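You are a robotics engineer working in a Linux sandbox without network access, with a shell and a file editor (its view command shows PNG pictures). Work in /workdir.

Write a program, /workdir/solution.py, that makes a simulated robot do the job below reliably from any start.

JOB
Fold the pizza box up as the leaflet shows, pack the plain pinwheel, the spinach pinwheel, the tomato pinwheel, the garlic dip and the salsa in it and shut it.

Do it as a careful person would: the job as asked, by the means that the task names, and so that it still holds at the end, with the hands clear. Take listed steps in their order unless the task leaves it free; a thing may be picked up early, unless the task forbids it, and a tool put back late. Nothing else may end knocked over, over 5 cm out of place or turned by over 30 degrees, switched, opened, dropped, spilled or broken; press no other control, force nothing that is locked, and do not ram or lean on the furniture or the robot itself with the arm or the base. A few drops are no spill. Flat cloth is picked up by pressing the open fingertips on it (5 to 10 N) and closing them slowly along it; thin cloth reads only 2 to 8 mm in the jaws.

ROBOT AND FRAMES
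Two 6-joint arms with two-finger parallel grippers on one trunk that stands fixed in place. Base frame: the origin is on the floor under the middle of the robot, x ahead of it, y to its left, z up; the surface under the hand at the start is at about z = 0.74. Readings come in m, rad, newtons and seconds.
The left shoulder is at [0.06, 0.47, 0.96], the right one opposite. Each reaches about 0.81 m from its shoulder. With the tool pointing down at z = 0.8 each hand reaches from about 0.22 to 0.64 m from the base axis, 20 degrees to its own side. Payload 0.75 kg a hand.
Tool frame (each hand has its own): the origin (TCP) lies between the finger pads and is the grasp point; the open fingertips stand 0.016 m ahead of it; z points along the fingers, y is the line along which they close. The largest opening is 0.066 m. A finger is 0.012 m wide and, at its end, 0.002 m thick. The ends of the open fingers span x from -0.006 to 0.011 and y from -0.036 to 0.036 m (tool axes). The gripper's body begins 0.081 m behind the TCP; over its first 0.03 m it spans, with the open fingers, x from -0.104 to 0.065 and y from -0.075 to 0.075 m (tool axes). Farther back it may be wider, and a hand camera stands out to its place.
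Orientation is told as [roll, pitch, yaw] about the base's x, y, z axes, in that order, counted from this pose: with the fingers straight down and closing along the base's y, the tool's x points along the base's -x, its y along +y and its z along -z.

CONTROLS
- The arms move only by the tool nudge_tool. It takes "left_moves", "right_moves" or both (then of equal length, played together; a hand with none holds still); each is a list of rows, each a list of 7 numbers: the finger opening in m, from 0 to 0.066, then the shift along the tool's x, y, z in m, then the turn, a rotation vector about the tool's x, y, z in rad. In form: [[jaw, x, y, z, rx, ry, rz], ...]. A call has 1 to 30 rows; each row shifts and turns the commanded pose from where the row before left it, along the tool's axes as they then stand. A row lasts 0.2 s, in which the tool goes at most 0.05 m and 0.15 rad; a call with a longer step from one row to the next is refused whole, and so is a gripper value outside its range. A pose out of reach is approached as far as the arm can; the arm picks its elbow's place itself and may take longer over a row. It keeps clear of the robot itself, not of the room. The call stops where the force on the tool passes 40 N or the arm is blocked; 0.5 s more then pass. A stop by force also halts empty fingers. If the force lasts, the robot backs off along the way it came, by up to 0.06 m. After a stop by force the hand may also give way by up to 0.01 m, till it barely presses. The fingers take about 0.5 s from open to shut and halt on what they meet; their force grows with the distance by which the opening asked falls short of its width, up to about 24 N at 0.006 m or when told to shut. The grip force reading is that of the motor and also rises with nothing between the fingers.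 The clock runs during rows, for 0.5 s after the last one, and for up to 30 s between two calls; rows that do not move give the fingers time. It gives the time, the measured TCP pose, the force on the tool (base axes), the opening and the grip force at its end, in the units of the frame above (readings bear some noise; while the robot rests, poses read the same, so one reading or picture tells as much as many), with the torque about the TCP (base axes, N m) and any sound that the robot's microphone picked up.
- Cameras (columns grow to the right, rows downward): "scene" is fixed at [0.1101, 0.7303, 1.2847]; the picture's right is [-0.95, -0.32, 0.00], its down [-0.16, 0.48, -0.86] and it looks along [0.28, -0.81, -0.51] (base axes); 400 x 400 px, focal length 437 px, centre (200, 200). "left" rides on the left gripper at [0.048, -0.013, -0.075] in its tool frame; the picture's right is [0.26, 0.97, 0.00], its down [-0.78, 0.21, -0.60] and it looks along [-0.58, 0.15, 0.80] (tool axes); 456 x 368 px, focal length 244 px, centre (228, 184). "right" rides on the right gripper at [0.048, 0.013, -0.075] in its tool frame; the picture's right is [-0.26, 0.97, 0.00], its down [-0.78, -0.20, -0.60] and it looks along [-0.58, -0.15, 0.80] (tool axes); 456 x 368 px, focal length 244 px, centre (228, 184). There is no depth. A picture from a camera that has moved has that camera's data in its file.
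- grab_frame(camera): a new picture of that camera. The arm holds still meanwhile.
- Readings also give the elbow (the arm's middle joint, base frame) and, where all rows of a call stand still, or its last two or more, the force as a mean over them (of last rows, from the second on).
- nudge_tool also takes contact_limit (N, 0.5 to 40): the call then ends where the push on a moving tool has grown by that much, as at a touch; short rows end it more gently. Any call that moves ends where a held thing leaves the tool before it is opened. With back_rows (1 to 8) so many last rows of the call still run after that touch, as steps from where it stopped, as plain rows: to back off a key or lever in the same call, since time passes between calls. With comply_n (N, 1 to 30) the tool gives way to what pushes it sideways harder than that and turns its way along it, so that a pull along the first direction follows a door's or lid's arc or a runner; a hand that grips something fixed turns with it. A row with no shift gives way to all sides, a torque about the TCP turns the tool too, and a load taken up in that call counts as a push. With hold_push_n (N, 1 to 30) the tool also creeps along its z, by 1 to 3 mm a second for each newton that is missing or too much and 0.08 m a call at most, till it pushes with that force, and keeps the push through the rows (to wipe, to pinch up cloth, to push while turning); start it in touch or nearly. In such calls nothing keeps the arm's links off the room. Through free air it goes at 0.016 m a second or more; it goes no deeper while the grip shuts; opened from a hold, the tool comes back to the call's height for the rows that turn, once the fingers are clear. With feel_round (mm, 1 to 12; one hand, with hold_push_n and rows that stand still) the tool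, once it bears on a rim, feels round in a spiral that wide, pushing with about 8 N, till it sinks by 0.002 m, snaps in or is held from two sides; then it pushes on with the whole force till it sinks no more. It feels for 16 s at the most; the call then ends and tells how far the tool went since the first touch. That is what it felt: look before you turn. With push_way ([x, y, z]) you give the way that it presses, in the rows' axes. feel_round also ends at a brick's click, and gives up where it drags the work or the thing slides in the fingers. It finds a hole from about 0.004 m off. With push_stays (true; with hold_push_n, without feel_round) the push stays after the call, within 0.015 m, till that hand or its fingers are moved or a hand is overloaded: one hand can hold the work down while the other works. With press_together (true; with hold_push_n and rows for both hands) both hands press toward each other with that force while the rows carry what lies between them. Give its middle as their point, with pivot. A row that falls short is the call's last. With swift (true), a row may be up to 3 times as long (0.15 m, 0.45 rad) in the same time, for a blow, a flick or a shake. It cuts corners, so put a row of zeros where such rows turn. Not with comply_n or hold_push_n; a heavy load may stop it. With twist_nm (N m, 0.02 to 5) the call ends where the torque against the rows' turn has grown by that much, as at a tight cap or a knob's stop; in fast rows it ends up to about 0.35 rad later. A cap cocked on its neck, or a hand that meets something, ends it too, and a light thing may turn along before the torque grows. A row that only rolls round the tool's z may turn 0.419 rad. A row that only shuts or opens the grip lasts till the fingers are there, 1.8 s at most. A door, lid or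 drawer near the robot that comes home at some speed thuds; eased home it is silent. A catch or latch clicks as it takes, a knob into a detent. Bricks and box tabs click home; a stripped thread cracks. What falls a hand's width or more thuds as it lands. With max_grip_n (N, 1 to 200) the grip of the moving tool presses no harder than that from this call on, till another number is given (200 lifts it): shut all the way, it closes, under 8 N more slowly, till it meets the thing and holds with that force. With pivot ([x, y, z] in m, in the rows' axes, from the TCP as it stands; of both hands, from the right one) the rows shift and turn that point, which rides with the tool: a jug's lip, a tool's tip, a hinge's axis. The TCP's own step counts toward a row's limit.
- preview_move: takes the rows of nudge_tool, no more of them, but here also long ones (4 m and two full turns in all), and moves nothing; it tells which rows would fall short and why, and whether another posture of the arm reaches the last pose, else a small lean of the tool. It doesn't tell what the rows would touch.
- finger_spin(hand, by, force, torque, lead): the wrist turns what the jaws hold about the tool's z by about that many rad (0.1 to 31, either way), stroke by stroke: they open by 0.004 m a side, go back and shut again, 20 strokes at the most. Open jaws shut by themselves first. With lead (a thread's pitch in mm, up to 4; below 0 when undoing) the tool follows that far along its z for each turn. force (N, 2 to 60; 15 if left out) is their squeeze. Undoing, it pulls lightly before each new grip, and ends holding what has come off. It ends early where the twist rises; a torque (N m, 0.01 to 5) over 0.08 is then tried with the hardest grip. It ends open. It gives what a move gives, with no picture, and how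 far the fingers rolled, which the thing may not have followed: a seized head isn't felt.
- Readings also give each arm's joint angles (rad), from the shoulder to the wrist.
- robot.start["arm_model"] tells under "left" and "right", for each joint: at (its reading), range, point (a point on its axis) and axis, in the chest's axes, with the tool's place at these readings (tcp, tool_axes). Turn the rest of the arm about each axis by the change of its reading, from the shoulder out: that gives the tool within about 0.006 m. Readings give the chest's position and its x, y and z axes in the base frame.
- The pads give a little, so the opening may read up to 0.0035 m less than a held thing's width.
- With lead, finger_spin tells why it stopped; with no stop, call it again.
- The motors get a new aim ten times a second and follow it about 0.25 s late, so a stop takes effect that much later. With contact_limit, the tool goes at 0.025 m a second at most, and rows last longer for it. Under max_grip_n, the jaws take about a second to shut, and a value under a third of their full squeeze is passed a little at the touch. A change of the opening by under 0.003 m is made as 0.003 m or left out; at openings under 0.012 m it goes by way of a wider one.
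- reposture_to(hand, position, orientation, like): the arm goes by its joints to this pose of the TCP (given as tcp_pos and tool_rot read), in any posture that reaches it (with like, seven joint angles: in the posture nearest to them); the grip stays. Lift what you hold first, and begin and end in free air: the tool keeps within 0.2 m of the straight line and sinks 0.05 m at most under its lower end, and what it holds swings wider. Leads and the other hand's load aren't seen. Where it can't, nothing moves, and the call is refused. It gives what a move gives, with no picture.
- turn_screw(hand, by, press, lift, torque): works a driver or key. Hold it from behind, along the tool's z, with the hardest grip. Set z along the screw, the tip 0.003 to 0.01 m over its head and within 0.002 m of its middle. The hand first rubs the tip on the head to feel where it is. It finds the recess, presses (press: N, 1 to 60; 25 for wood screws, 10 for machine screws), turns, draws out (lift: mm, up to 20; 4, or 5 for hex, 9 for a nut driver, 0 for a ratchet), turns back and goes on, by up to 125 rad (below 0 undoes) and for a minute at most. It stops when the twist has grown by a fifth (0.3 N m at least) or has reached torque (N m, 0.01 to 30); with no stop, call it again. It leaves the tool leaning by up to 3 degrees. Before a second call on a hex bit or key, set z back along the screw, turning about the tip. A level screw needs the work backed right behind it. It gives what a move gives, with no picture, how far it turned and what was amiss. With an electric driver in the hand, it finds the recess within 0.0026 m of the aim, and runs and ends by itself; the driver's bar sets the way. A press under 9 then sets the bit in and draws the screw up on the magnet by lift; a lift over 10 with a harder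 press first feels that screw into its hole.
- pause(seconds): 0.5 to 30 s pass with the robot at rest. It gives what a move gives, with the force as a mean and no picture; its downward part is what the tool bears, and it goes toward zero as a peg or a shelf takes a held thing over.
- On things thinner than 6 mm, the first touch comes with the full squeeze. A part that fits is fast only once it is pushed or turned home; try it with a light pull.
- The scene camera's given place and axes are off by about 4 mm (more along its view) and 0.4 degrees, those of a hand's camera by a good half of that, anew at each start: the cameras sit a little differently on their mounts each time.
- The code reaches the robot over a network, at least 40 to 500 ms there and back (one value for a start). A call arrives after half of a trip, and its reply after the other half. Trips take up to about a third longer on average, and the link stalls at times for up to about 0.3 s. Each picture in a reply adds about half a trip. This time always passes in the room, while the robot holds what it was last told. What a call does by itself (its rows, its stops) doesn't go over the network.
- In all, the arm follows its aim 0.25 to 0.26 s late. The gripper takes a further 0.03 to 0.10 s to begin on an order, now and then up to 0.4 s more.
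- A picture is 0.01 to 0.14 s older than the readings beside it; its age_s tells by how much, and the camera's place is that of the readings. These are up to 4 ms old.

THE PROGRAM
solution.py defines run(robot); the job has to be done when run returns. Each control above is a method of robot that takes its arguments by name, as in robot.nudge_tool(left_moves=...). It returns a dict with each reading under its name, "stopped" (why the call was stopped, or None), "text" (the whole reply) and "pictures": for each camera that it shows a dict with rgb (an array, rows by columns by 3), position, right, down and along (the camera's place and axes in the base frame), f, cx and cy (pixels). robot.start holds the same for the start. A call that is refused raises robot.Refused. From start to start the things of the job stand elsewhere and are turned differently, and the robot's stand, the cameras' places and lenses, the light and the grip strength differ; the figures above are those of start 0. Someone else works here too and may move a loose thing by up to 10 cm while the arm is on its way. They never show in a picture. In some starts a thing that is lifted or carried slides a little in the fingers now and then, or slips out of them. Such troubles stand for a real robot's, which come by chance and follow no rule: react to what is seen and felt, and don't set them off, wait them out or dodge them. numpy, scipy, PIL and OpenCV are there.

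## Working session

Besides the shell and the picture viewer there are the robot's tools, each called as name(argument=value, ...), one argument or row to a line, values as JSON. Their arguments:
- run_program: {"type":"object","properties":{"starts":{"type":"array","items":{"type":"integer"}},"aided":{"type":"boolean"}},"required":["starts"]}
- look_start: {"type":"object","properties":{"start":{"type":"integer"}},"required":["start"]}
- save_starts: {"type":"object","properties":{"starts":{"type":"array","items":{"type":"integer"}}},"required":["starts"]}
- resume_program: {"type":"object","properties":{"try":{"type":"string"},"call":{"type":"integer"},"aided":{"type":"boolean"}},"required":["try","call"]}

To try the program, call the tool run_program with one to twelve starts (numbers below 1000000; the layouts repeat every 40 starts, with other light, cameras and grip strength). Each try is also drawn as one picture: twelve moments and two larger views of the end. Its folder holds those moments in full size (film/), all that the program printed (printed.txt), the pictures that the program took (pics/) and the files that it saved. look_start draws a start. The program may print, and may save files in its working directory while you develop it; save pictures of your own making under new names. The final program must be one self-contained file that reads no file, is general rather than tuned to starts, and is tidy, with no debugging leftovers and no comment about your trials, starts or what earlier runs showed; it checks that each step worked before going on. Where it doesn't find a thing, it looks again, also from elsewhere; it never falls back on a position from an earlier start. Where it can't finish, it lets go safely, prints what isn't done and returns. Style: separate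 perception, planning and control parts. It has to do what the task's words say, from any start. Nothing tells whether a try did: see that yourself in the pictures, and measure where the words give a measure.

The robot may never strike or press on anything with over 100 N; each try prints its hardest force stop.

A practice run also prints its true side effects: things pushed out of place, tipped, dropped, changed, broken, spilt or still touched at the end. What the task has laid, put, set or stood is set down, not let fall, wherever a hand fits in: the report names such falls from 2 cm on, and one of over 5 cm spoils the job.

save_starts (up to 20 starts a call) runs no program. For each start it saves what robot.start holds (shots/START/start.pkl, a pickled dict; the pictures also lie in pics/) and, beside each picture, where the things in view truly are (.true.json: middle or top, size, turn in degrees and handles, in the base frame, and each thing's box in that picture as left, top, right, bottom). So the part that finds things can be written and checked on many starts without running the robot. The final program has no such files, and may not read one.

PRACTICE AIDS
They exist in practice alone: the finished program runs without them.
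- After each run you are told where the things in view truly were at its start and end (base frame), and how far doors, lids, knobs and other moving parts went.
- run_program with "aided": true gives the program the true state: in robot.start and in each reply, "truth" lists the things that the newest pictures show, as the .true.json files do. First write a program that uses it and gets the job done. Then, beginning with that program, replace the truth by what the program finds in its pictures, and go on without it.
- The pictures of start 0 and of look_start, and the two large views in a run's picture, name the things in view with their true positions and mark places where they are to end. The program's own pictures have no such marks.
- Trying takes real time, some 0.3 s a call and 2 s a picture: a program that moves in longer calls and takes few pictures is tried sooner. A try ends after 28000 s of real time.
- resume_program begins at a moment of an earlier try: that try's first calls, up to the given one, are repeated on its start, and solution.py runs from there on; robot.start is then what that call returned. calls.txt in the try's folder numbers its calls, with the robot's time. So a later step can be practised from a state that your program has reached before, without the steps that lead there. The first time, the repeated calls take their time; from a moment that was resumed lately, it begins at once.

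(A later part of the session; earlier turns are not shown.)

```bash
cd /workdir && cat src/c_plan.py src/c_plan2.py
```

```text
# ======================================================================================
# PLANNING
# ======================================================================================

FREE = np.zeros((2, 3))
Step = namedtuple("Step", "pose jaw push box", defaults=(None, FREE, None))


def pushing(force, at=0.0):
    """A force that the hand exerts, `at` millimetres from its middle along its closing line."""
    return np.array([force, np.multiply(force, at)])


def down(newtons, at=0.0):
    return pushing(-Z * newtons, at)


Action = namedtuple("Action", "options holds", defaults=((),))
AMPLE = 14


class Trouble(Exception):
    """A step that cannot be done or did not work."""


def at_crease(crease, out, along, up, rise, flip, skew=0.0, offset=0.0):
    """A hand pose in a crease's frame. The hand's back points `rise` degrees up from the flat
    panel, leans by `skew` along the crease, and its jaws close across the crease. The point
    (out, along, up) lies `offset` from the hand's middle toward the inner finger."""
    grasp = pose(np.array([[0, 0, -1], [-flip, 0, 0], [0, flip, 0.0]]))
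    return crease @ shift(out, along, up) @ turn(Y, -rise) @ shift(z=-offset) @ turn(Z, skew) @ grasp


def on_panel(crease, angle, out, along, flip, skew=0.0, ahead=0.0):
    """The hand with its fingertips on either face of a panel that is folded by `angle`."""
    return at_crease(crease @ turn(Y, -angle), out, along, 0, ahead, flip, skew)


# ---- keeping clear -------------------------------------------------------------------

def block(frame, low, high, margin):
    """A solid between two corners (mm) of a frame, to be kept `margin` millimetres away from."""
    low, high = np.array(low, float), np.array(high, float)
    return inverse(frame @ shift(*(low + high) / 2)), np.abs(high - low) / 2 * MM, margin * MM


def beam(a, b, radius, margin):
    frame = pose(Rotation.align_vectors([b - a], [Z])[0].as_matrix(), a)
    return block(frame, (-radius, -radius, -radius), (radius, radius, np.linalg.norm(b - a) / MM + radius), margin)


class Solids:
    def __init__(self, blocks):
        self.to_local, self.halves, self.margins = (np.array(part) for part in zip(*blocks))

    def gap(self, points, radii):
        """How many millimetres a set of balls has to spare."""
        local = points @ self.to_local[:, :3, :3].transpose(0, 2, 1) + self.to_local[:, None, :3, 3]
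        beyond = np.abs(local) - self.halves[:, None]
        distance = np.linalg.norm(np.maximum(beyond, 0), axis=2) + np.minimum(beyond.max(2), 0)
        return (distance - radii - self.margins[:, None]).min() / MM


HAND_PARTS = [((-35, -75, -127), (35, 75, -97)), ((-104, -25, -150), (-35, 25, -100)), ((35, -30, -125), (62, 30, -90))]
HAND_POINTS = np.concatenate([
    np.stack(np.meshgrid(*[np.linspace(a, b, int((b - a) / 26) + 2) for a, b in zip(*part)]), -1).reshape(-1, 3)
    for part in HAND_PARTS]) * MM
FINGER_POINTS = np.array([(x, y, -back) for back, xs, ys in (
    (0, (-1.3, 8.2), (0, 3)), (15, (-7, 11), (1.5, 9)), (30, (-12, 14), (3, 15)), (50, (-19, 2, 17), (5, 22)),
    (75, (-25, -4, 17), (7, 28))) for x in xs for y in ys], float)
ROBOT = Solids([block(np.eye(4), (-200, -620, 770), (160, 620, 830), 22)]
               + [block(pose(position=shoulder), low, high, 22) for shoulder in SHOULDER.values()
                  for low, high in (((-100, -100, -130), (90, 100, -85)), ((-55, -55, -85), (55, 55, 30)))])


def arm_balls(T, joints, jaw):
    """Balls (middles, radii) that cover a hand, its wrist and its forearm; the fingers' come first."""
    fingers = (FINGER_POINTS + [0, jaw / 2, 0]) * MM
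    hand = apply(T, np.r_[fingers, fingers * [1, -1, 1], HAND_POINTS])
    links = np.r_[np.linspace(apply(T, (0, 0, -0.15)), joints[4], 3), np.linspace(joints[4], joints[2], 9)[1:]]
    return np.r_[hand, links], np.r_[np.zeros(len(hand)), np.full(len(links), 0.036)]


def box_blocks(box, margin):
    return [block(frame, PANELS[name].outline.min(0) / MM, PANELS[name].outline.max(0) / MM, margin)
            for name, frame in box.frames().items()]


def table_block(margin):
    return block(np.eye(4), (-1000, -1500, 0), (1500, 1500, TABLE / MM), margin)


class Room:
    """What the arms must keep clear of, and ways and viewpoints that do so."""

    def __init__(self, tracker, arms):
        self.tracker, self.arms, self.random = tracker, arms, np.random.default_rng(0)
        self.things = {"unseen": [block(np.eye(4), (500, -900, 740), (900, 900, 1010), 0),
                                  block(np.eye(4), (150, -900, 740), (900, 900, 870), 0)]}

    def _things(self):
        return [part for thing in self.things.values() for part in thing]

    def _arm_blocks(self, hand, q, jaw, margin):
        T, joints = self.tracker.arm(hand, q)
        return [block(T, *part, margin) for part in HAND_PARTS] + [
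            block(T, (-20, -jaw / 2 - 22, -97), (16, jaw / 2 + 22, 0), margin - 10),
            beam(apply(T, (0, 0, -0.15)), joints[4], 36, margin), beam(joints[4], joints[2], 36, margin),
            beam(joints[2], joints[1], 40, margin)]

    def solids(self, hand):
        """All that is in the way of a hand that travels."""
        other = self.arms[OTHER[hand]]
        return Solids([table_block(12)] + self._things() + box_blocks(self.tracker.box, 14)
                      + self._arm_blocks(other.hand, other.q, other.jaw, 30))

    def gap(self, hand, q, jaw, solids):
        """The millimetres that a posture has to spare; the joints' ends and a straight wrist count as well."""
        T, _, joints = arm_chain(hand, q)
        reach = (0.602 - np.linalg.norm(joints[4] - joints[0])) / MM
        return min(ROBOT.gap(*arm_balls(T, joints, jaw)), solids.gap(*arm_balls(*self.tracker.arm(hand, q), jaw)),
                   (joint_margin(q) - 0.04) * 200, (q[4] - 0.22) * 200, reach)

    def spare(self, plan, holder=None, floor=-np.inf):
        """The millimetres that an arm has to spare while its fingers work on the box, beside
        a hand that holds the box down. Below `floor`, the exact figure does not matter."""
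        blocks = self._things()
        if holder:
            blocks += self._arm_blocks(holder.hand, self.tracker.joints_for(holder.hand, holder.contact), holder.jaw, 25)
        solids, least, q, checked = Solids(blocks), np.inf, None, []
        for step in (step for part in plan.parts.values() for step in part[:-1:4] + part[-1:]):
            q = self.tracker.joints_for(plan.hand, step.pose, q)
            least = -1000 if q is None else min(least, self.gap(plan.hand, q, plan.jaw, solids))
            if least <= max(floor, -1000):
                return least
            checked.append((step, q))
        for step, q in checked:
            points, radii = (part[2 * len(FINGER_POINTS):] for part in arm_balls(*self.tracker.arm(plan.hand, q), 0))
            gap = Solids([table_block(2)] + (box_blocks(step.box, 2) if step.box else [])).gap(points, radii)
            least = min(least, gap) if gap < 0 else least
        return least

    def room_for(self, box):
        """The millimetres that the box has to spare at its place."""
        points = np.concatenate([apply(frame, RIMS[name][0][::3]) for name, frame in box.frames().items()])
        return min(Solids(self._things()).gap(points, 0) + 6, ROBOT.gap(points, 0) + 16)

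    def choose(self, action, box, floor=-np.inf):
        """The first way of doing an action that has ample room, or else the roomiest: (spare, option, hold)."""
        best = floor, None, None
        for hold in action.holds or [None]:
            holder = hold and hold(box)
            limit = min(AMPLE, self.spare(holder, floor=best[0]) if hold else AMPLE)
            for option in action.options:
                if best[0] >= limit:
                    break
                spare = min(limit, self.spare(option(box), holder, best[0]))
                if spare > best[0]:
                    best = spare, option, hold
            if best[0] >= AMPLE:
                break
        return best

    def place_for(self, needs, liked, box, carry):
        """The place nearest to a liked one where the box has room for some actions, given as
        (action, crease angles), and to which `carry` can bring it: (spare, place)."""
        best, allowed = (-60, None), min(0, self.room_for(box)) - 2
        offsets = itertools.product(np.arange(-45, 46, 15), np.arange(-90, 91, 30), np.arange(-20, 21, 10))
        for x, y, yaw in sorted(offsets, key=lambda offset: np.linalg.norm(np.multiply(offset, (1, 0.7, 2.5)))):
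            place = on_table(liked[0] + x * MM, liked[1] + y * MM, np.radians(liked[2] + yaw))
            spare = min(AMPLE, self.room_for(box.placed(place)) + AMPLE / 2)
            for need in list(needs) if spare > best[0] else ():
                spare = min(spare, self.choose(need[0], box.bent(need[1]).placed(place), best[0] + 1)[0])
                if spare <= best[0] + 1:
                    needs, spare = [need] + [other for other in needs if other is not need], best[0]
                    break
            if spare > best[0] and all(self.room_for(shape) > allowed for shape in slide(place, box)[0][1:-1:2]):
                spare = min(spare, self.choose(carry(place), box, best[0] - AMPLE / 2)[0] + AMPLE / 2)
                best = max(best, (spare, place), key=lambda pair: pair[0])
            if best[0] >= AMPLE - np.hypot(x, y) / 12:
                break
        return best

    def route(self, hand, goal, jaw):
        """Postures that lead through free air from where the arm is to the goal."""
        start, solids = self.arms[hand].aim_q, self.solids(hand)
        nodes = [start, goal] + [q for end in (start, goal) for q in self._ways_out(hand, end)]
        ends = [(q, min(0, self.gap(hand, q, jaw, solids)) - 1.5) for q in (start, goal)]

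        def free(a, b):
            for k in sorted(steps(0, 1, 0.014 / max(travel(a, b), 1e-6)), key=lambda k: abs(k - 0.5)):
                q = a + k * (b - a)
                allowed = min(least * max(0, 1 - travel(q, end) / 0.12) for end, least in ends)
                if self.gap(hand, q, jaw, solids) < allowed - 0.5:
                    return False
            return True

        known = {}
        for _ in range(5):
            lengths = np.array([[travel(a, b) + 0.1 * np.abs(a - b).max() + 0.02 for b in nodes] for a in nodes])
            while True:
                for pair in (pair for pair, ok in known.items() if not ok):
                    lengths[pair] = lengths[pair[::-1]] = np.inf
                before = dijkstra(lengths, indices=1, return_predecessors=True)[1]
                if before[0] < 0:
                    break
                path = [0]
                while path[-1] != 1:
                    path.append(before[path[-1]])
                for pair in zip(path, path[1:]):
                    if pair not in known:
                        known[pair] = free(nodes[pair[0]], nodes[pair[1]])
                    if not known[pair]:
                        break
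                else:
                    return [nodes[k] for k in path[1:]]
            tries = (start + self.random.random(6) * (goal - start) + self.random.normal([0, -0.3, 0, 0, 0, 0], 0.35)
                     for _ in range(400))
            nodes += itertools.islice((q for q in tries if self.gap(hand, q, jaw, solids) > 8), 10)
        raise Trouble(f"the {hand} hand finds no free way")

    def _ways_out(self, hand, q):
        T = self.tracker.hand_pose(hand, q)
        poses = [T @ shift(z=-40), T @ shift(z=-90), shift(z=50) @ T, shift(z=130) @ T]
        postures = [self.tracker.joints_for(hand, place, q) for place in poses]
        return [q for q in postures + [q - [0, 0.25, 0, 0, 0, 0], q - [0, 0.6, -0.1, 0, 0, 0]] if q is not None]

    def viewpoints(self, hand, target, like, distances, spread=50, count=40):
        """Free postures, turned up to `spread` degrees from the pose `like`, that show the target above the fingers."""
        solids, found = self.solids(hand), []
        focal, centre, _ = self.tracker.lens[hand]
        for _ in range(count * 15):
            turned = self.random.uniform(-1, 1, 3) * np.radians(spread) * [0.8, 0.8, 1.4]
            place = pose(like[:3, :3] @ spin(turned)) @ self.tracker.mount[hand]
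            ray = place[:3, :3] @ np.r_[(self.random.uniform((180, 75), (290, 125)) - centre) / focal, 1]
            place[:3, 3] = target - ray / np.linalg.norm(ray) * self.random.uniform(*distances)
            q = self.tracker.joints_for(hand, place @ inverse(self.tracker.mount[hand]))
            if q is not None and ray[2] < -0.3 and self.gap(hand, q, OPEN, solids) > 6:
                found.append(q)
            if len(found) == count:
                break
        return found


def travel(a, b):
    """About how far the hand's parts go between two postures, in metres."""
    return np.abs(a - b) @ [0.5, 0.5, 0.4, 0.2, 0.2, 0.1]


def leaning(hand, place, lean):
    """The hand over a place, its back leaning toward its shoulder and its camera on that side."""
    away = place - SHOULDER[hand]
    return pose(position=place) @ turn(Z, np.degrees(np.arctan2(away[1], away[0]))) @ turn(Y, -lean) @ DOWN


# ---- what a hand does to the box -----------------------------------------------------
# Each function here turns some choices and the box as it is into a Plan.

class Plan:
    """One hand's moves for one action, in named parts. `contact` is the hand's pose when it takes
    hold of `panel`, and `result` is the box as it should be afterwards."""

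    def __init__(self, hand, panel, contact, result, **parts):
        self.hand, self.panel, self.contact, self.result, self.parts = hand, panel, contact, result, parts
        self.start = next(iter(parts.values()))[0]
        self.jaw = max(step.jaw or 0 for part in parts.values() for step in part)

    def __getitem__(self, part):
        return self.parts[part]


def sprung_back(angle):
    """The angle that a crease keeps when it has been held at `angle` for some seconds."""
    return float(np.clip(0.64 * (angle - 11.5), 0, 85))


def edge_lift(name, flip, along, box):
    """One finger presses the card down just inside a crease while the other drags the panel's edge up."""
    crease, angle, length = box.crease(name), box.angles[name], PANELS[name].length
    inner = max(-12, length - 62.3)
    width, level = length * np.cos(np.radians(angle)) - inner, -1.8
    first = level if angle < 5 else 1

    def at(up, lean, opening, jaw=None, newtons=0):
        return Step(at_crease(crease, inner, along, up + CARD / 2, 90 + lean, flip, offset=opening / 2),
                    jaw, down(newtons, flip * 10))

    return Plan("right", name, at(0, level, OPEN).pose, box.bent({name: angle + 12}),
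                near=[at(55, level, OPEN, OPEN), at(8 + length * np.sin(np.radians(angle)), level, OPEN)],
                press=[at(4, level, OPEN), at(0, level, OPEN), at(0, level, OPEN, None, 11), at(0, level, OPEN, None, 22)]
                + ([at(0, first, width + 3, width + 3, 22)] if angle >= 5 else []),
                shut=[at(0, first, width, 0, 22)],
                work=[at(0, lean, width, None, 22 - lean / 3.5) for lean in (*steps(first, 12, 2), *steps(12, 42, 3.5))],
                leave=[at(1, 25, OPEN, OPEN), at(35, 17, OPEN)])


def squeeze_up(name, flip, along, box):
    """One finger presses the floor down while the other pushes a slanting wall upright; both then bend it further."""
    crease = box.crease(name)

    def at(up, jaw, newtons=0):
        return Step(at_crease(crease, -10, along, up + CARD / 2, 90, flip, offset=jaw / 2), jaw, down(newtons, flip * jaw / 3))

    def held(angle):
        return Step(shift(z=np.interp(angle, (90, 110), (4, 18))) @ on_panel(crease, angle, 4, along, flip))

    return Plan("right", name, at(0, OPEN).pose, box.bent({name: 57}),
                near=[at(70, OPEN), at(12, OPEN), at(0, OPEN), at(0, OPEN, 10), at(0, OPEN, 20)],
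                shut=[at(0, jaw, 20) for jaw in steps(OPEN, 16, 5)] + [at(1, 16), held(90)._replace(jaw=0)],
                work=[held(angle) for angle in (*steps(90, 132, 4), *steps(132, 90, 7))],
                leave=[at(2, 50), at(70, OPEN)])


Grasp = namedtuple("Grasp", "panel out along flip skew angle", defaults=(0.0, None))
SCOOP = 47
DOUBLE_WALL = 6.9


def handling(grasp, course, box):
    """The right hand pinches a panel, which thereby takes the grasp's angle if it has one, and
    leads the box through the shapes of a course: there, and back to where the card is slack."""
    name, extra = grasp.panel, DOUBLE_WALL * (grasp.panel == "front wall")
    grip = shift(z=extra / 2) @ on_panel(np.eye(4), 0, grasp.out, grasp.along, grasp.flip, grasp.skew)
    held = box if grasp.angle is None else box.bent({name: grasp.angle})
    there, back, result = course(held)
    contact = held.frame(name) @ grip
    if grasp.angle == SCOOP:
        length = PANELS[name].length
        near = [Step(at_crease(box.crease(name), out, grasp.along, up, 50, grasp.flip, grasp.skew, offset=-15), 30)
                for out, up in ((length + 38, 50), (length + 9, 8), (length - 15, 4))] + [Step(contact, 12)]
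        result = result.bent({name: max(box.angles[name], sprung_back(SCOOP))})
    else:
        entry = pose(contact[:3, :3], (box.frame(name) @ grip)[:3, 3])
        near = [Step(entry @ shift(z=-70), 38 + extra, box=box), Step(entry), Step(contact, 15 + extra)]
    there, back = ([Step(shape.frame(name) @ grip, box=shape) for shape in shapes] for shapes in (there, back))
    last = (there + back)[-1].pose
    return Plan("right", name, contact, result, near=near, work=there, back=back,
                leave=[Step(last, 28 + extra), Step(last @ shift(z=-55))])


def morph(box, angles, most=5):
    """The shapes on the way from a box's own angles to some others."""
    widest = max(abs(angle - box.angles[name]) for name, angle in angles.items())
    return [box.bent({name: box.angles[name] + k * (angle - box.angles[name]) for name, angle in angles.items()})
            for k in steps(0, 1, most / max(widest, 1e-6))]


def slide(place, box):
    shapes = [box.placed(blend(box.floor, place, k)) for k in steps(0, 1, 0.1)]
    return shapes, [], shapes[-1]


def bend(tops, box):
    slack = {name: max(sprung_back(top - 4), min(box.angles[name], top + 11.5)) for name, top in tops.items()}
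    return morph(box, tops), morph(box.bent(tops), slack, 8), box.bent(slack)


def tip(name, top, box):
    """The box is tipped up about one of the floor's creases, whose panel stays on the table."""
    crease, slack = box.crease(name), max(sprung_back(top), box.angles[name])

    def shape(tilt, angle):
        return box.bent({name: angle}).placed(crease @ turn(Y, tilt) @ inverse(crease) @ box.floor)

    return ([shape(tilt, max(tilt, box.angles[name])) for tilt in steps(0, top, 4)],
            [shape(tilt, max(tilt, slack)) for tilt in steps(top, 0, 5)], box.bent({name: slack}))


def hold_down(hand, spot, lean, heading, jaw, box, newtons=21):
    """Both fingertips press on a spot of the box; the hand's back leans to the side `heading` degrees from the box's u."""
    contact = box.floor @ shift(*spot) @ turn(Z, heading + 180) @ turn(Y, -lean) @ DOWN @ shift(x=-8.2 if lean else 0)
    return Plan(hand, "floor", contact, box,
                near=[Step(shift(z=75) @ contact, jaw, box=box), Step(shift(z=12) @ contact), Step(contact, box=box),
                      Step(contact, None, down(newtons / 2)), Step(contact, None, down(newtons))],
                leave=[Step(contact), Step(shift(z=30) @ contact @ shift(z=-60))])


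def drag(spot, lean, heading, place, box):
    """Both fingertips press on the card and take it along over the table."""
    hold = hold_down("right", spot, lean, heading, OPEN, box, 16)
    poses = [shape.floor @ inverse(box.floor) @ hold.contact for shape in slide(place, box)[0]]
    return Plan("right", "floor", hold.contact, box.placed(place), near=hold["near"],
                work=[Step(T, None, down(16)) for T in poses], leave=[Step(poses[-1]), Step(shift(z=60) @ poses[-1])])


ROLLED = {"front wall": 90, "wall top": 90, "inner wall": 90}


def roll_over(along, flip, skew, box):
    """One finger pushes the front wall up and the inner wall over and down, while the other one
    comes to lie outside the front wall, so that both can squeeze the tabs into their slots.
    On the way down the front wall is drawn back a little, or it would wedge the ears."""
    crease, start = box.crease("front wall"), box.angles["front wall"]
    curl = (box.angles["wall top"] + box.angles["inner wall"]) / 2

    def at(wall, curled, out=36.0, away=0.0):
        inner = inverse(crease) @ box.bent({"front wall": wall, "wall top": curled, "inner wall": curled}).frame("inner wall")
        heading = wall + 2 * curled
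        x, _, z = apply(inner, np.array([out, 0, -CARD / 2 - away - np.interp(heading, (90, 150), (7, 1))]) * MM) / MM
        rise = np.interp(heading, (60, 140, 180, 210, 240, 260), (48, 55, 63, 75, 85, 90))
        behind = np.interp(curled, (15, 50, 68), (14, 7, CARD / 2)) + 49 * np.cos(np.radians(wall))
        jaw = np.clip((behind - x) / np.sin(np.radians(rise)), 4, OPEN)
        lean = skew * np.interp(heading, (60, 200), (0.3, 1))
        newtons = 0 if away else max(2 * (wall - start) / (90 - start), 0.3 * (curled - max(curl, sprung_back(curled))))
        level = np.interp(heading, (200, 230), (1, 0))
        return Step(at_crease(crease, x, along, z, rise, flip, lean, offset=jaw / 2), jaw,
                    pushing(crease[:3, :3] @ inner[:3, 2] * newtons * [level, level, 1], flip * jaw / 2 * level))

    def stand(curled):
        return np.interp(curled, (30, 42, 66, 85), (92 if curl < 15 else 86, 85, 86, 90))

    bow = max(10, curl)
    rising = [at(wall, curl + (bow - curl) * (wall - start) / (stand(bow) - start)) for wall in steps(start, stand(bow), 6)]
    curling = [at(stand(curled), curled) for curled in steps(bow, 90, 3)]
    return Plan("left", "inner wall", at(start, curl).pose, box.bent(ROLLED),
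                near=[at(start, curl, 80, 12), at(start, curl, 48, 12), at(start, curl, 36, 4)] + rising, work=curling,
                leave=[Step(curling[-1].pose), Step(curling[-1].pose, 30), Step(curling[-1].pose @ shift(z=-75))])


def lid_push(top, across, skew, box):
    """Both fingertips push the lid from behind: first at its far end, then near its crease, so
    that the back wall is upright before the lid bends over it as far as `top` degrees."""
    wall, lid = box.angles["back wall"], box.angles["lid"]

    def at(wall, lid, away=0.0, newtons=0.0):
        shape, slope = box.bent({"back wall": wall, "lid": lid}), wall + lid
        out = np.interp(slope, (40, 62, 85, 125, 180), (150, 110, 48, 55, 80))
        rise = np.interp(slope, (35, 62, 90, 130, 180), (8, 22, 42, 58, 72))
        x, _, z = apply(inverse(box.crease("back wall")) @ shape.frame("lid"), np.array([out, 0, -CARD / 2 - away]) * MM) / MM
        hand = at_crease(box.crease("back wall"), x, across, z, rise, 1, skew * np.cos(np.radians(rise))) @ turn(Z, -90)
        push = shape.frame("lid")[:3, 2] * newtons + box.floor[:3, 1] * newtons * 0.3
        return Step(hand @ shift(x=1.3), 50, pushing(push), shape)

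    upright = max(lid, min(top, 22))
    work = [at(wall + k * (92 - wall), lid + k * (upright - lid), newtons=2 * k) for k in steps(0, 1, 0.07)]
    work += [at(92, angle, newtons=np.interp(angle, (30, 70), (2, 7))) for angle in steps(upright, top, 3)]
    if top < 80:
        result = box.bent({"back wall": sprung_back(90), "lid": max(lid, sprung_back(top))})
        back = [at(92 + k * (sprung_back(90) - 92), top + k * (result.angles["lid"] - top)) for k in steps(0, 1, 0.1)]
    else:
        result, back = box.bent({"back wall": 90, "lid": 90, "flap": 90, "far wing": 90, "near wing": 90}), [at(90, 90)]
    return Plan("right", "lid", at(wall, lid).pose, result,
                near=[Step(at(wall, lid, 12).pose @ shift(z=-50), 50, box=box), at(wall, lid, 12)], work=work, back=back,
                leave=[Step(back[-1].pose @ shift(z=-60))])
```

```bash
cd /workdir && cat src/c_plan3.py src/d_arm.py src/e_work.py
```

```text
# ---- the ways in which each action may be done, the best first -------------------------

FLIPS = (1, -1)
ALONG_WALL = (0, -35, 35, -65, 65)


def lifting(name):
    return Action([partial(edge_lift, name, flip, along) for along in ((0,) if "ear" in name else ALONG_WALL) for flip in FLIPS])


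def squeezing(name):
    return Action([partial(squeeze_up, name, flip, along) for along in ALONG_WALL for flip in FLIPS])


def pinching(grasps, course, holds=()):
    return Action([partial(handling, grasp, course) for grasp in grasps], holds)


def slanting_ear_grasps(side):
    s = SIDES[side]
    return [Grasp(side + " back ear", 40, 4 * s, flip, skew * s, SCOOP) for skew in (12, 3, 22) for flip in FLIPS]


def wall_grasps(name, angle=None, out=27):
    return [Grasp(name, out, along, flip, skew, angle) for skew in (0, -18, 18) for along in (0, -55, 55) for flip in FLIPS]


def floor_holds():
    return [partial(hold_down, "left", (u, v, CARD / 2), lean, heading, OPEN)
            for v in (10, 32) for u, heading in ((0, 100), (-20, 115)) for lean in (32, 38)]


def tilting(side):
    """A slanting ear serves as a handle to give its side a first bend."""
    return pinching(slanting_ear_grasps(side), partial(bend, {side + " side": 50}))


def overbending(name):
    return pinching(wall_grasps(name, 84, 33), partial(bend, {name: 144}))


def rolling(ear):
    up = SIDES[ear.split()[0]] * (1 if "back" in ear else -1)
    return pinching([Grasp(ear, 36, 4 * up, flip, skew * up) for skew in (90, 78, 102) for flip in FLIPS],
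                    partial(bend, {ear: 144}))


def tipping_forward():
    grasps = [Grasp(side + " side", 30, -along * SIDES[side], flip, -skew * SIDES[side])
              for side in ("near", "far") for skew in (35, 45) for along in (65, 35) for flip in FLIPS]
    holds = [partial(hold_down, "left", (0, 135, CARD / 2), lean, heading, 14) for lean in (30, 37) for heading in (100, 120)]
    return pinching(grasps, partial(tip, "front wall", 62), holds)


def rolling_over():
    return Action([partial(roll_over, along, flip, skew) for skew in (15, 27) for along in (15, 40) for flip in FLIPS],
                  [partial(hold_down, "right", (u, -35, CARD / 2), lean, -90, OPEN) for lean in (34, 26) for u in (0, 30)])


def tipping_back():
    return pinching(wall_grasps("front wall"), partial(tip, "back wall", 70))


def raising_wing(side):
    s = SIDES[side]
    return pinching([Grasp(side + " wing", 22, -54 * s, flip, -skew * s) for skew in (65, 78, 90) for flip in FLIPS],
                    partial(bend, {side + " wing": 118}), floor_holds())


def raising_flap():
    return pinching([Grasp("flap", 20, along, flip, skew) for skew in (0, -15, 15) for along in (0, -35, 35) for flip in FLIPS],
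                    partial(bend, {"flap": 146}), floor_holds())


def pushing_lid(top):
    funnels = [partial(hold_down, "left", (u, 99, 50.2), lean, 90, 44, newtons=14) for lean in (38, 46) for u in (0, -35)]
    return Action([partial(lid_push, top, across, skew) for skew in (0, -20, 20) for across in (0, -30, 30)],
                  funnels if top > 80 else floor_holds())


def carrying(box, place):
    grasps = wall_grasps("front wall") if box.angles["inner wall"] > 80 else []
    for side in SIDES:
        if box.angles[side + " side"] > 55:
            grasps += wall_grasps(side + " side", max(84, box.angles[side + " side"]))
        elif box.angles[side + " back ear"] > 12:
            grasps += slanting_ear_grasps(side)
    return pinching(grasps, partial(slide, place))


def dragging(box, place):
    return Action([partial(drag, (u, v, CARD / 2), lean, heading, place)
                   for v in (-90, -170, 0) for u in (0, 50, -50) for lean, heading in ((0, -90), (20, -120))])


# ======================================================================================
# CONTROL
# ======================================================================================

STIFFNESS = np.array([43, 265, 227, 10.4, 37, 10.4])     # of the joints' servos, N m per rad
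ROW_SHIFT, ROW_TURN, ROWS = 0.049, 0.148, 30


def servo_lag(hand, q):
    """How far the joints come to rest off their command: by their load, and either way by friction."""
    load = gravity_torques(hand, q)
    sag = np.array([-0.6, 0, 0, 1, 1.3, -1.3]) + load * [0, 3.2, 3, 16, 12, 0]
    friction = np.array([6, 3, 8.5, 3, 3, 6]) + np.abs(load) * [0, 1.6, 0, 0, 0, 0]
    return sag * 1e-3, friction * 1e-3


class Arm:
    """Moves one hand along true poses, making up for the servos' lag and the readings' errors."""

    def __init__(self, robot, hand, tracker):
        self.robot, self.hand, self.tracker = robot, hand, tracker
        self._read(robot.start)
        self._start_afresh()
        self.jaw, self.lost = min(OPEN, self.width), False

    def _read(self, reply):
        self.reply = reply
        rough = np.delete(reply[self.hand + "_joint angles"], 2)
        fine = arm_joints(self.hand, read_pose(reply, self.hand), rough)
        self.q = fine if fine is not None and np.abs(fine - rough).max() < 0.004 else rough
        self.width = reply[self.hand + "_width"] / MM
        self.squeeze = reply[self.hand + "_gripper_force"]

    def _start_afresh(self):
        self.aim_q, self.heading, self.push = self.q, np.zeros(6), FREE
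        self.trim, self.anchored = np.zeros(6), False
        self.command = arm_chain(self.hand, self.q - servo_lag(self.hand, self.q)[0])[0] @ TIP_TO_TCP

    @property
    def pose(self):
        return self.tracker.hand_pose(self.hand, self.q)

    @property
    def aim(self):
        return self.tracker.hand_pose(self.hand, self.aim_q)

    def _rows_to(self, q, jaw, push):
        self.heading = np.clip(self.heading + (q - self.aim_q) / 0.001, -1, 1)
        self.aim_q, self.jaw, self.push = q, jaw, push
        T, axes, points = arm_chain(self.hand, q)
        sag, friction = servo_lag(self.hand, q)
        torques = np.cross(axes, T[:3, 3] - points) @ push[0] + axes @ np.cross(T[:3, 1], push[1]) * MM
        lead = torques / STIFFNESS + friction * self.heading - sag + self.trim
        target = arm_chain(self.hand, q + lead)[0] @ TIP_TO_TCP
        whole = inverse(self.command) @ target
        count = np.ceil(max(np.linalg.norm(whole[:3, 3]) / ROW_SHIFT,
                            np.linalg.norm(rotation_vector(whole)) / ROW_TURN, 1e-9))
        rows = []
        for left in range(int(count), 0, -1):
            step = blend(np.eye(4), inverse(self.command) @ target, 1 / left)
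            rows.append([float(v) for v in (np.clip(jaw, 0, OPEN) * MM, *step[:3, 3], *rotation_vector(step))])
            self.command = self.command @ step
        self.command = target
        return rows

    def _play(self, marks, **options):
        """Goes through marks of (joints, jaw, push); True if it got to the last one."""
        done, rows = 0, []
        while done < len(marks) or rows:
            while done < len(marks) and len(rows) < ROWS:
                rows += [(done, row) for row in self._rows_to(*marks[done])]
                done += 1
            batch, rows = rows[:ROWS], rows[ROWS:]
            self._read(self.robot.nudge_tool(**{self.hand + "_moves": [row for _, row in batch]}, **options))
            why = self.reply["stopped"]
            if why or any("out of reach" in key for key in self.reply):
                self._start_afresh()
                row = re.search(r"row (\d+)", why or "")
                if not (row and "left the tool" in why):
                    return False
                self.lost = True
                done, rows = batch[min(int(row[1]), len(batch)) - 1][0], []
        return True

    def follow(self, way, pace=1.0, **options):
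        """Goes straight from each step's pose to the next; `pace` 1 is 0.1 m or 25 degrees a second."""
        marks, start = [(self.aim_q, self.jaw, self.push)], self.aim
        for step in way:
            q, jaw, push = marks[-1]
            whole = inverse(start) @ step.pose
            length = max(np.linalg.norm(whole[:3, 3]) / 0.02, np.linalg.norm(rotation_vector(whole)) / 0.087)
            for k in steps(0, 1, pace / max(length, 1e-6)):
                q = self.tracker.joints_for(self.hand, blend(start, step.pose, k), q)
                if q is None:
                    raise Trouble(f"the {self.hand} hand cannot reach")
                marks.append((q, jaw if step.jaw is None else jaw + k * (step.jaw - jaw),
                              push + k * (step.push - push)))
            start = step.pose
        return self._play(marks[1:], **options)

    def move(self, target=None, jaw=None, push=FREE, **options):
        return self.follow([Step(self.aim if target is None else target, jaw, push)], **options)

    def swing(self, postures, jaw=None):
        """Goes through free air by the joints, from each posture to the next."""
        marks, start = [], self.aim_q
        self.trim = np.zeros(6)
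        for posture in postures:
            travel = np.abs(posture - start) @ [0.5, 0.5, 0.4, 0.2, 0.2, 0]
            for k in steps(0, 1, min(0.045 / max(travel, 1e-6), 0.11 / max(np.abs(posture - start).max(), 1e-6))):
                marks.append((start + k * (posture - start), self.jaw if jaw is None else jaw, FREE))
            start = posture
        return self._play(marks)

    def anchor(self):
        """In free air, gives the robot an absolute command, from which the rows can then be counted."""
        if self.anchored:
            return
        try:
            self._read(self.robot.reposture_to(
                hand=self.hand, position=self.command[:3, 3].tolist(), like=list(self.reply[self.hand + "_joint angles"]),
                orientation=Rotation.from_matrix((self.command @ DOWN)[:3, :3]).as_euler("xyz").tolist()))
            self.anchored = True
        except self.robot.Refused:
            pass

    def settle(self, within=1.0):
        """In free air, coaxes the joints to their aims till the hand is that many millimetres off at most."""
        for _ in range(4):
            off = inverse(self.aim) @ self.pose
            if np.linalg.norm(off[:3, 3]) < within * MM and np.linalg.norm(rotation_vector(off)) < within * 0.008:
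                return
            short = self.aim_q - self.q
            behind = np.abs(short) > 0.0008
            self.trim += np.where(behind & (short * self.heading > 0.5 * np.abs(short)), 0.8 * short, 0)
            self.heading = np.where(behind, np.sign(short), self.heading)
            self._play([(self.aim_q, self.jaw, FREE)])

    def insist(self, way, most):
        """Goes step by step, and adds the push that it takes to get to each, up to `most` newtons.
        Tells by how many millimetres the hand has fallen short in the end."""
        extra, short = np.zeros(3), np.zeros(3)
        for step in way:
            if not self.follow([step._replace(push=step.push + pushing(extra))]):
                raise Trouble(f"the {self.hand} hand was stopped")
            T, axes, points = arm_chain(self.hand, self.q)
            levers, short = np.cross(axes, T[:3, 3] - points), (self.aim - self.pose)[:3, 3]
            extra += 0.6 * np.linalg.solve(levers.T @ (levers / STIFFNESS[:, None]), short)
            extra *= min(1, most / np.linalg.norm(extra))
            if np.linalg.norm(short) > 0.014:
                break
        return np.linalg.norm(short) / MM

    def grip(self, force=200, jaw=0.0):
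        return self.move(jaw=jaw, push=self.push, max_grip_n=force)

    def wait(self, seconds):
        self._read(self.robot.pause(seconds=seconds))

    def sight(self):
        rgb = self.robot.grab_frame(camera=self.hand)["pictures"][self.hand]["rgb"]
        return self.tracker.sight(self.hand, self.q, self.heading, self.width, rgb)


class Workplace:
    """Both arms with what is known about the room: goes to places and looks at things."""

    def __init__(self, robot):
        self.tracker = Tracker(robot.start)
        self.arms = {hand: Arm(robot, hand, self.tracker) for hand in SIGN}
        self.left, self.right = self.arms["left"], self.arms["right"]
        self.room = Room(self.tracker, self.arms)
        self.tray = self.view = None

    @property
    def box(self):
        return self.tracker.box

    def go(self, arm, goal, jaw=OPEN):
        """Through free air to a pose or a posture."""
        q = goal if np.ndim(goal) == 1 else self.tracker.joints_for(arm.hand, goal)
        if q is None:
            raise Trouble(f"the {arm.hand} hand cannot reach")
        arm.anchor()
        if not arm.swing(self.room.route(arm.hand, q, max(jaw, arm.jaw)), jaw):
            raise Trouble(f"the {arm.hand} arm was stopped on its way")

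    def park(self, arm):
        rest = pose(position=(0.29, -0.52 * SIGN[arm.hand], 1.06)) @ DOWN
        if np.linalg.norm((arm.pose - rest)[:3, 3]) > 0.03:
            self.go(arm, rest)

    def look(self, arm, search=0.0):
        sight = arm.sight()
        verdict = self.tracker.correct(sight, search)
        self.view = self.tracker.camera(arm.hand, arm.q, arm.heading), sight.picture
        return verdict

    def look_at(self, arm, target, distances, like=DOWN, spread=30):
        """Takes the nearest of some viewpoints of a place."""
        views = self.room.viewpoints(arm.hand, np.asarray(target), like, distances, spread, 8)
        views = views or self.room.viewpoints(arm.hand, np.asarray(target), like, (0.15, 0.55), 80, 4)
        if not views:
            raise Trouble(f"the {arm.hand} hand finds nowhere to look from")
        self.go(arm, min(views, key=lambda q: travel(q, arm.q)))

    def find_box(self, arm, within=0.13):
        """Looks for the box from high up, wherever it has got to."""
        for attempt in range(6):
            self.look_at(arm, apply(self.box.floor, (0, self.room.random.uniform(-0.08, 0.05), 0)), (0.34, 0.46),
                         spread=20 + 10 * attempt)
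            if self.look(arm, within) == FITS and self.tracker.last.matched > 300:
                return
        raise Trouble("the box is not to be seen")

    def study(self, arm, spots, measures, within, distances=(0.14, 0.3), tries=4):
        """Looks at some spots, given as hand poses, till the doubt about some measures is small."""
        for attempt in range(tries):
            views = [q for T in spots for q in self.room.viewpoints(
                arm.hand, T[:3, 3], T, distances, 45 + 10 * attempt, 40 // len(spots))]
            if not views:
                distances = (distances[0], distances[1] + 0.1)
                continue
            self.go(arm, min(views, key=lambda q: np.log(self.tracker.doubt(measures, arm.hand, q) + within / 2)
                             + 0.25 * travel(q, arm.q)))
            verdict = self.look(arm)
            if verdict == DIFFERS and self.look(arm, 0.05) != FITS:
                self.find_box(arm)
            elif verdict == FITS and self.tracker.doubt(measures) < within:
                return

    def check(self, arm, creases):
        """Looks how far some creases are bent."""
        places = [apply(self.box.frame(name), PANELS[name].outline.mean(0)) for name in creases]
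        spots = [leaning(arm.hand, place, 15) @ turn(Z, roll) for place in places for roll in (-70, 0, 70)]
        self.study(arm, spots, self.tracker.bends(creases), 1.5)

    def survey(self):
        """Finds the blank and what stands round it, and learns the errors of both arms on the blank's outline."""
        right, left = self.right, self.left
        for arm in (right, left):
            arm.anchor()
        self.park(left)
        self.find_box(right, 0.2)
        self.room.things["unseen"] = [block(np.eye(4), (500, -900, 740), (900, 900, 1010), 0),
                                      block(np.eye(4), (150, 0, 740), (900, 900, 870), 0)]
        self._learn_arm(right, [(u, v) for u in (-120, 120) for v in (-260, -120, 100)], 3)
        leaflet = self._find(right, find_leaflet, (0.66, -0.2, 0.84), turn(Y, -50) @ DOWN, "leaflet")
        self.room.things["leaflet"] = [block(leaflet, -LEAFLET / 2 * [0, 1, 0], LEAFLET * [0, 0.5, 1] + [150, 0, 0], 14)]
        self.room.things["unseen"] = [block(np.eye(4), (150, 0, 740), (900, 900, 870), 0)]
        self._learn_arm(right, [(u, v) for u in (-120, 120) for v in (-260, -120, 100)], 4)
        self.park(right)
        self._learn_arm(left, [(u, 150) for u in (-100, 0, 100)], 3, (0.28, 0.42))
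        self.tray = self._find(left, find_tray, (0.44, 0.2, TABLE), DOWN, "tray")
        self.room.things["tray"] = [block(self.tray, -TRAY / 2 * [1, 1, 0], TRAY / 2 + [0, 0, 19], 8)]
        self.look_at(left, (0.43, 0.42, TABLE), (0.36, 0.46))
        self.look(left)
        self.room.things["clutter"] = [block(np.eye(4), (*spots.min(0) / MM, 740), (*spots.max(0) / MM, 855), 10)
                                       for spots in find_clutter(*self.view)]
        del self.room.things["unseen"]
        self._learn_arm(left, [(u, 150) for u in (-100, 0, 100)], 4)

    def _learn_arm(self, arm, places, looks, distances=(0.14, 0.36)):
        spots = [leaning(arm.hand, apply(self.box.floor, np.array([u, v, 0]) * MM), 30) @ turn(X, lean) @ turn(Z, roll)
                 for (u, v), (lean, roll) in zip(itertools.cycle(places), itertools.product((-25, 25), (-100, 0, 100)))]
        misses = np.concatenate([self.tracker.misses(arm.hand, T, "floor") for T in spots])
        joints = np.degrees(np.eye(len(FIRST_SPREAD))[PART[arm.hand, "joints"]])
        self.study(arm, spots, np.r_[misses, joints], 0, distances, looks)

    def _find(self, arm, finder, where, like, name):
        views = []
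        for attempt in range(6):
            self.look_at(arm, where + self.room.random.normal(0, 0.02 * attempt, 3) * [1, 1, 0], (0.34, 0.48), like)
            self.look(arm)
            views.append(self.view)
            found = finder(views[-3:]) if len(views) > 1 else None
            if found is not None:
                return found
        raise Trouble(f"the {name} is not to be seen")
```

```bash
cd /workdir && cat src/f_job.py dev/h5.py dev/lib.py dev/ed.py dev/show.py
```

```text
# ======================================================================================
# THE JOB
# ======================================================================================

class Hands(Workplace):
    """Carries out actions on the box."""

    holding = None

    def approach(self, option, hand):
        """Brings a hand to the start of its moves, and returns them as planned after a last look from there."""
        arm = self.arms[hand]
        for _ in range(3):
            plan = option(self.box)
            misses = self.tracker.misses(hand, plan.contact, plan.panel)
            if self.tracker.doubt(misses) > 2.5:
                self.study(arm, [plan.contact], misses, 1.5, tries=2)
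                plan = option(self.box)
            self.go(arm, plan.start.pose, plan.start.jaw)
            if self.look(arm) == DIFFERS:
                self.tracker.expect(slip=30)
                raise Trouble("the box is not where it was")
            fresh = option(self.box)
            if np.linalg.norm((fresh.contact - plan.contact)[:3, 3]) < 0.012:
                return fresh
        raise Trouble("the box does not keep its place")

    @contextmanager
    def doing(self, action, slip, creases, or_else=()):
        """Gets the hands ready for an action, and afterwards frees them and takes over its expected result."""
        spare, option, hold = self.room.choose(action, self.box)
        if spare < -3:
            raise Trouble("there is no room for the hands")
        arm = self.arms[option(self.box).hand]
        other = self.arms[OTHER[arm.hand]]
        self.park(arm if hold else other)
        try:
            if hold:
                self.holding = self.approach(hold, other.hand)
                self.lead(other, self.holding["near"])
            plan = self.approach(option, arm.hand)
            try:
                yield arm, plan
                self.lead(arm, plan["leave"], max_grip_n=200)
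            except Trouble:
                self.back_off(arm)
                raise
            finally:
                self.tracker.expect(plan.result, slip, creases, or_else)
        finally:
            self.end_hold()

    def end_hold(self):
        holding, self.holding = self.holding, None
        if holding:
            self.arms[holding.hand].follow(holding["leave"])

    @staticmethod
    def lead(arm, way, **options):
        if not arm.follow(way, **options):
            raise Trouble(f"the {arm.hand} hand was stopped")

    def back_off(self, arm):
        arm.move(jaw=max(arm.width + 14, 24), max_grip_n=200)
        arm.move(arm.aim @ shift(z=-50))

    def pinch(self, arm, plan):
        self.lead(arm, plan["near"])
        arm.grip()
        if arm.width < 0.9:
            raise Trouble("the fingers missed the card")

    def lift(self, name):
        with self.doing(lifting(name), 6, {name: 9}) as (arm, plan):
            self.lead(arm, plan["near"])
            arm.settle(1.2 if self.box.angles[name] < 5 else 3)
            self.lead(arm, plan["press"])
            self.lead(arm, plan["shut"], max_grip_n=5 if "ear" in name else 8)
            self.lead(arm, plan["work"])

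    def squeeze(self, name):
        with self.doing(squeezing(name), 8, {name: 10, name.replace("side", "back ear"): 6}) as (arm, plan):
            self.lead(arm, plan["near"])
            self.lead(arm, plan["shut"], max_grip_n=200)
            arm.grip()
            self.lead(arm, plan["work"])

    def handle(self, action, creases, seconds=0.0, slip=9, or_else=()):
        with self.doing(action, slip, creases, or_else) as (arm, plan):
            self.pinch(arm, plan)
            self.lead(arm, plan["work"])
            if seconds:
                arm.wait(seconds)
            self.lead(arm, plan["back"])

    def tip_forward(self):
        with self.doing(tipping_forward(), 8, {"front wall": 8, "wall top": 2, "inner wall": 2}) as (arm, plan):
            self.pinch(arm, plan)
            self.lead(arm, plan["work"])
            arm.wait(10)
            half = len(plan["back"]) // 2
            self.lead(arm, plan["back"][:half])
            self.end_hold()
            self.lead(arm, plan["back"][half:])

    def roll(self):
        sprung = {"front wall": 50, "wall top": 35, "inner wall": 45}
        with self.doing(rolling_over(), 4, dict.fromkeys(ROLLED, 1.5), sprung) as (arm, plan):
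            self.lead(arm, plan["near"])
            if arm.insist(plan["work"], 14) > 12:
                raise Trouble("the inner wall does not come down")
            arm.grip()

    def push_lid(self, top):
        with self.doing(pushing_lid(top), 5, {"back wall": 7, "lid": 6}) as (arm, plan):
            self.lead(arm, plan["near"] + plan["work"])
            arm.wait(10)
            self.lead(arm, plan["back"])

    def shove(self, action):
        with self.doing(action, 15, {}) as (arm, plan):
            self.lead(arm, plan["near"])
            self.lead(arm, plan["work"], pace=0.7)

    def make_room(self, needs, liked):
        """Moves the box if the hands lack room for the coming actions, given as (action, crease angles)
        with the next one first; True if it did."""
        spares = [self.room.choose(action, self.box.bent(angles))[0] for action, angles in needs]
        if min(spares) > 3:
            return False
        for moving, move in ((carrying, partial(self.handle, creases={})), (dragging, self.shove)):
            if moving(self.box, self.box.floor).options:
                spare, place = self.room.place_for(needs, liked, self.box, partial(moving, self.box))
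                if spare > max(min(spares) + 3, -3) or spare > -3 > spares[0]:
                    move(moving(self.box, place))
                    return True
            if spares[0] > 0:
                break
        return False


class Job(Hands):
    """The leaflet's steps. Each looks at what the box is like and does the next thing, till its goal is seen to be met."""

    def achieve(self, step, creases, tries, goal):
        for _ in range(tries):
            try:
                if step():
                    return
            except Trouble as trouble:
                print(f"{goal}: {trouble}; trying again")
            self.check(self.right, creases)
        raise Trouble(goal)

    def raise_sides(self):
        def ease(side):
            ear = side + " back ear"
            return min(self.room.choose(lifting(ear), self.box)[0], self.room.choose(tilting(side), self.box.bent({ear: 20}))[0], 5)

        for side in sorted(SIDES, key=ease, reverse=True):
            self.achieve(partial(self._raise_side, side), [side + " side", side + " back ear"], 24, f"fold the {side} side up")

    def _raise_side(self, side):
        wall, ear = side + " side", side + " back ear"
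        angle = self.box.angles[wall]
        if angle > 79:
            return True
        stages = [(lifting(ear), {}), (tilting(side), {ear: 20}), (lifting(wall), {wall: 20}),
                  (squeezing(wall), {wall: 32}), (overbending(wall), {wall: 62})]
        stage = 4 if angle > 48 else 3 if angle > 28 else 2 if angle > 12 else int(self.box.angles[ear] > 12)
        if self.make_room([(stages[stage][0], {})] + stages[stage + 1:], (0.37 - 0.02 * SIDES[side], -0.2, 0)):
            return False
        if stage in (0, 2):
            self.lift(wall if stage else ear)
        elif stage == 1:
            self.handle(tilting(side), {wall: 8, ear: 5}, 8)
        elif stage == 3:
            self.squeeze(wall)
        else:
            self.handle(overbending(wall), {wall: 5, ear: 14}, 12)

    def turn_ears_in(self, end):
        for side in SIDES:
            self.achieve(partial(self._turn_ear_in, side, end), [f"{side} {end} ear"], 8, f"turn the {side} {end} ear in")

    def _turn_ear_in(self, side, end):
        ear = f"{side} {end} ear"
        if self.box.angles[ear] > 72:
            return True
        ears = [f"{side} {end} ear" for side in SIDES]
        liked = (0.36, -0.22, 0) if end == "front" else (0.38, -0.1, 0)
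        if not self.make_room([(rolling(name), {}) for name in ears if self.box.angles[name] <= 72], liked):
            self.handle(rolling(ear), {ear: 6}, 3)

    def roll_front_wall(self):
        self.achieve(self._roll_front_wall, list(ROLLED), 10, "roll the front wall over")

    def _roll_front_wall(self):
        angles = self.box.angles
        if min(angles[name] for name in ROLLED) > 75 and not self.tracker.rival:
            return True
        flat = angles["front wall"] < 18
        needs = [(tipping_forward(), {}), (rolling_over(), {"front wall": 30})] if flat else [(rolling_over(), {})]
        if not self.tracker.rival and not self.make_room(needs, (0.38, -0.16, 0)):
            self.tip_forward() if flat else self.roll()

    def raise_lid_flaps(self):
        for name, least in (("back wall", 25), ("far wing", 52), ("near wing", 52), ("flap", 72)):
            self.achieve(partial(self._raise_lid_part, name, least), [name], 6, f"fold the {name} up")

    def _raise_lid_part(self, name, least):
        if self.box.angles[name] > least:
            return True
        actions = {"back wall": tipping_back(), "far wing": raising_wing("far"), "near wing": raising_wing("near"),
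                   "flap": raising_flap()}
        raised = {"back wall": max(35, self.box.angles["back wall"])}
        coming = list(actions)[list(actions).index(name) + 1:]
        needs = [(actions[name], {})] + [(actions[part], raised) for part in coming] + [(pushing_lid(20), raised)]
        if not self.make_room(needs, (0.38, -0.1, 0)):
            self.handle(actions[name], {name: 8, "back wall": 8 if name == "back wall" else 3, "lid": 3}, 8)

    def raise_back_wall(self):
        self.achieve(self._raise_back_wall, ["back wall", "lid"], 5, "fold the back wall up")

    def _raise_back_wall(self):
        if self.box.angles["back wall"] > 44:
            return True
        if not self.make_room([(pushing_lid(20), {})], (0.38, -0.1, 0)):
            self.push_lid(20)
def run(robot):
    W=begin(robot,Job); QUIET[0]=True; TALK[0]=False
    def stage(name,f,*a):
        f(*a); rep('DONE '+name,W.right); checkpoint(name,W)
    try:
        stage('s',W.survey); stage('a',W.raise_sides); stage('b',W.turn_ears_in,'front')
        TALK[0]=True; QUIET[0]=False
        W.roll_front_wall=partial(W.achieve,W._roll_front_wall,list(ROLLED),5,'roll')
        f=W.roll_front_wall; del W.roll_front_wall
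        stage('c',f); snap()
        stage('d',W.turn_ears_in,'back'); stage('e',W.raise_lid_flaps); snap(); stage('f',W.raise_back_wall); snap()
    except Trouble as t: print('TROUBLE',t)
    finally: savelog()
import glob,pickle,time,json,sys
exec(''.join(open(f).read() for f in sorted(glob.glob('/workdir/src/*.py'))))
from PIL import Image, ImageDraw
np.set_printoptions(precision=1,suppress=True,linewidth=170)
SHORT={n:''.join(w[0] for w in n.split()).upper() for n in CREASES}; SHORT.update({'far wing':'FWi','near wing':'NWi','flap':'FL'})
def overlay(tr,sight,rgb,state=None,tag=''):
    state=tr.state if state is None else state
    cam=tr._view(state,sight.hand,sight.q,sight.heading)[1]; o=outline_of(tr._box(state),cam); im=rgb.copy(); P=sight.picture
    im[P.misfit(o.drawn)]=(255,0,255)
    e=~P.open&grown(P.open,1); im[e]=(0,120,255)
    g=P.card_edges(o.pixels,o.normals,3)
    for p,x in zip(o.pixels,g): cv2.circle(im,tuple(int(round(v*8)) for v in p),8,(255,0,0) if not abs(x)<2 else (0,255,0),-1,shift=3)
    im=Image.fromarray(im); ImageDraw.Draw(im).text((2,2),tag,fill=(255,255,0)); return im
def montage(ims,cols=3,sc=1,out='/workdir/tmp/m.png'):
    w,h=int(456*sc),int(368*sc); W=Image.new('RGB',(w*cols,h*((len(ims)+cols-1)//cols)))
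    for k,im in enumerate(ims): W.paste(im.resize((w,h),Image.LANCZOS),((k%cols)*w,(k//cols)*h))
    W.save(out)
def startof(s): return pickle.load(open(f'/workdir/shots/{s}/start.pkl','rb'))
def why(room,action,box,top=6):
    out=[]
    for hold in (action.holds or [None])[:2]:
      H=hold and hold(box)
      for o in ([hold] if hold else [])+list(action.options):
        plan=o(box); q=None; m={}
        def put(k,v,tag):
            if v<m.get(k,(99,))[0]: m[k]=(v,tag)
        for pn,part in plan.parts.items():
            for k,step in enumerate(part):
                tag='%s%d'%(pn[0],k); q=room.tracker.joints_for(plan.hand,step.pose,q)
                if q is None: put('FAR',-999,tag); break
                T,_,J=arm_chain(plan.hand,q); P,R=arm_balls(T,J,plan.jaw); n=2*len(FINGER_POINTS)
                put('reach',(0.602-np.linalg.norm(J[4]-J[0]))/MM,tag); put('robot',ROBOT.gap(P,R),tag)
                j=np.minimum(q-JOINT_RANGE[0],JOINT_RANGE[1]-q).argmin(); put('q%d'%j,(joint_margin(q)-.04)*200,tag); put('straight',(q[4]-.22)*200,tag)
                for name,th in room.things.items():
                    if th: put(name,Solids(th).gap(P,R),tag)
                if H and o is not hold and room.tracker.joints_for(H.hand,H.contact) is not None: put('other',Solids(room._arm_blocks(H.hand,room.tracker.joints_for(H.hand,H.contact),H.jaw,25)).gap(P,R),tag)
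                g=Solids([table_block(2)]).gap(P[n:],R[n:]); g<0 and put('table',g,tag)
                if step.box: g=Solids(box_blocks(step.box,2)).gap(P[n:],R[n:]); g<0 and put('box',g,tag)
            if q is None: break
        args=[tuple(a) if isinstance(a,Grasp) else a for a in o.args if not isinstance(a,(partial,np.ndarray))]
        out.append((min([v for v,_ in m.values()]+[99])+(1e4 if o is hold else 0),('HOLD ' if o is hold else '')+str(args)+' '+' '.join('%s=%.0f@%s'%(k,*v) for k,v in m.items() if v[0]<14)))
      for _,l in sorted(out,key=lambda t:-t[0])[:top]: print('   ',l)
      break
def sub(path,old,new):
    path='/workdir/'+path; s=open(path).read(); assert s.count(old)==1,(path,old[:60],s.count(old)); open(path,'w').write(s.replace(old,new))
def cut(path,start,end,new=''):
    path='/workdir/'+path; s=open(path).read(); assert s.count(start)==1,(path,start,s.count(start)); i=s.index(start); j=s.index(end,i+len(start)) if end else len(s); open(path,'w').write(s[:i]+new+s[j:])
# show.py run cols scale idx...   overlays of logged looks -> tmp/m.png  (idx with 't' suffix: truth angles, 'r': raw)
exec(open('/workdir/dev/lib.py').read())
def load(run):
    d=glob.glob('/workdir/runs/%03d_start%s'%(int(run.split('_')[0]),run.split('_')[1] if '_' in run else '*'))[0]
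    return d,[l for l in pickle.load(open(d+'/log.pkl','rb')) if l['kind']=='shot']
def setup(d,l):
    tr=Tracker(startof(int(d.split('start')[-1]))) if 'lens' not in l else Tracker.__new__(Tracker)
    if 'lens' in l: tr.mount,tr.lens,tr.white,tr.free_views={l['cam']:l['mount']},{l['cam']:l['lens']},{},{}
    tr.rival={}; tr.state,tr.covariance=l['x'].copy(),l['P'].copy(); tr.white[l['cam']]=l['white']
    return tr,tr.sight(*l['args'],l['pic']['rgb'])
if __name__=='__main__':
    d,L=load(sys.argv[1]); ims=[]
    for a in sys.argv[4:]:
        l=L[int(a.rstrip('r'))]
        if 'x' not in l or a[-1]=='r':
            im=Image.fromarray(l['pic']['rgb']); ImageDraw.Draw(im).text((2,2),a+' '+l['tag'][:50],fill=(255,255,0)); ims.append(im); continue
        tr,si=setup(d,l); ims.append(overlay(tr,si,l['pic']['rgb'],l['fit'],a+' '+l['tag']))
    montage(ims,int(sys.argv[2]),float(sys.argv[3]))
```

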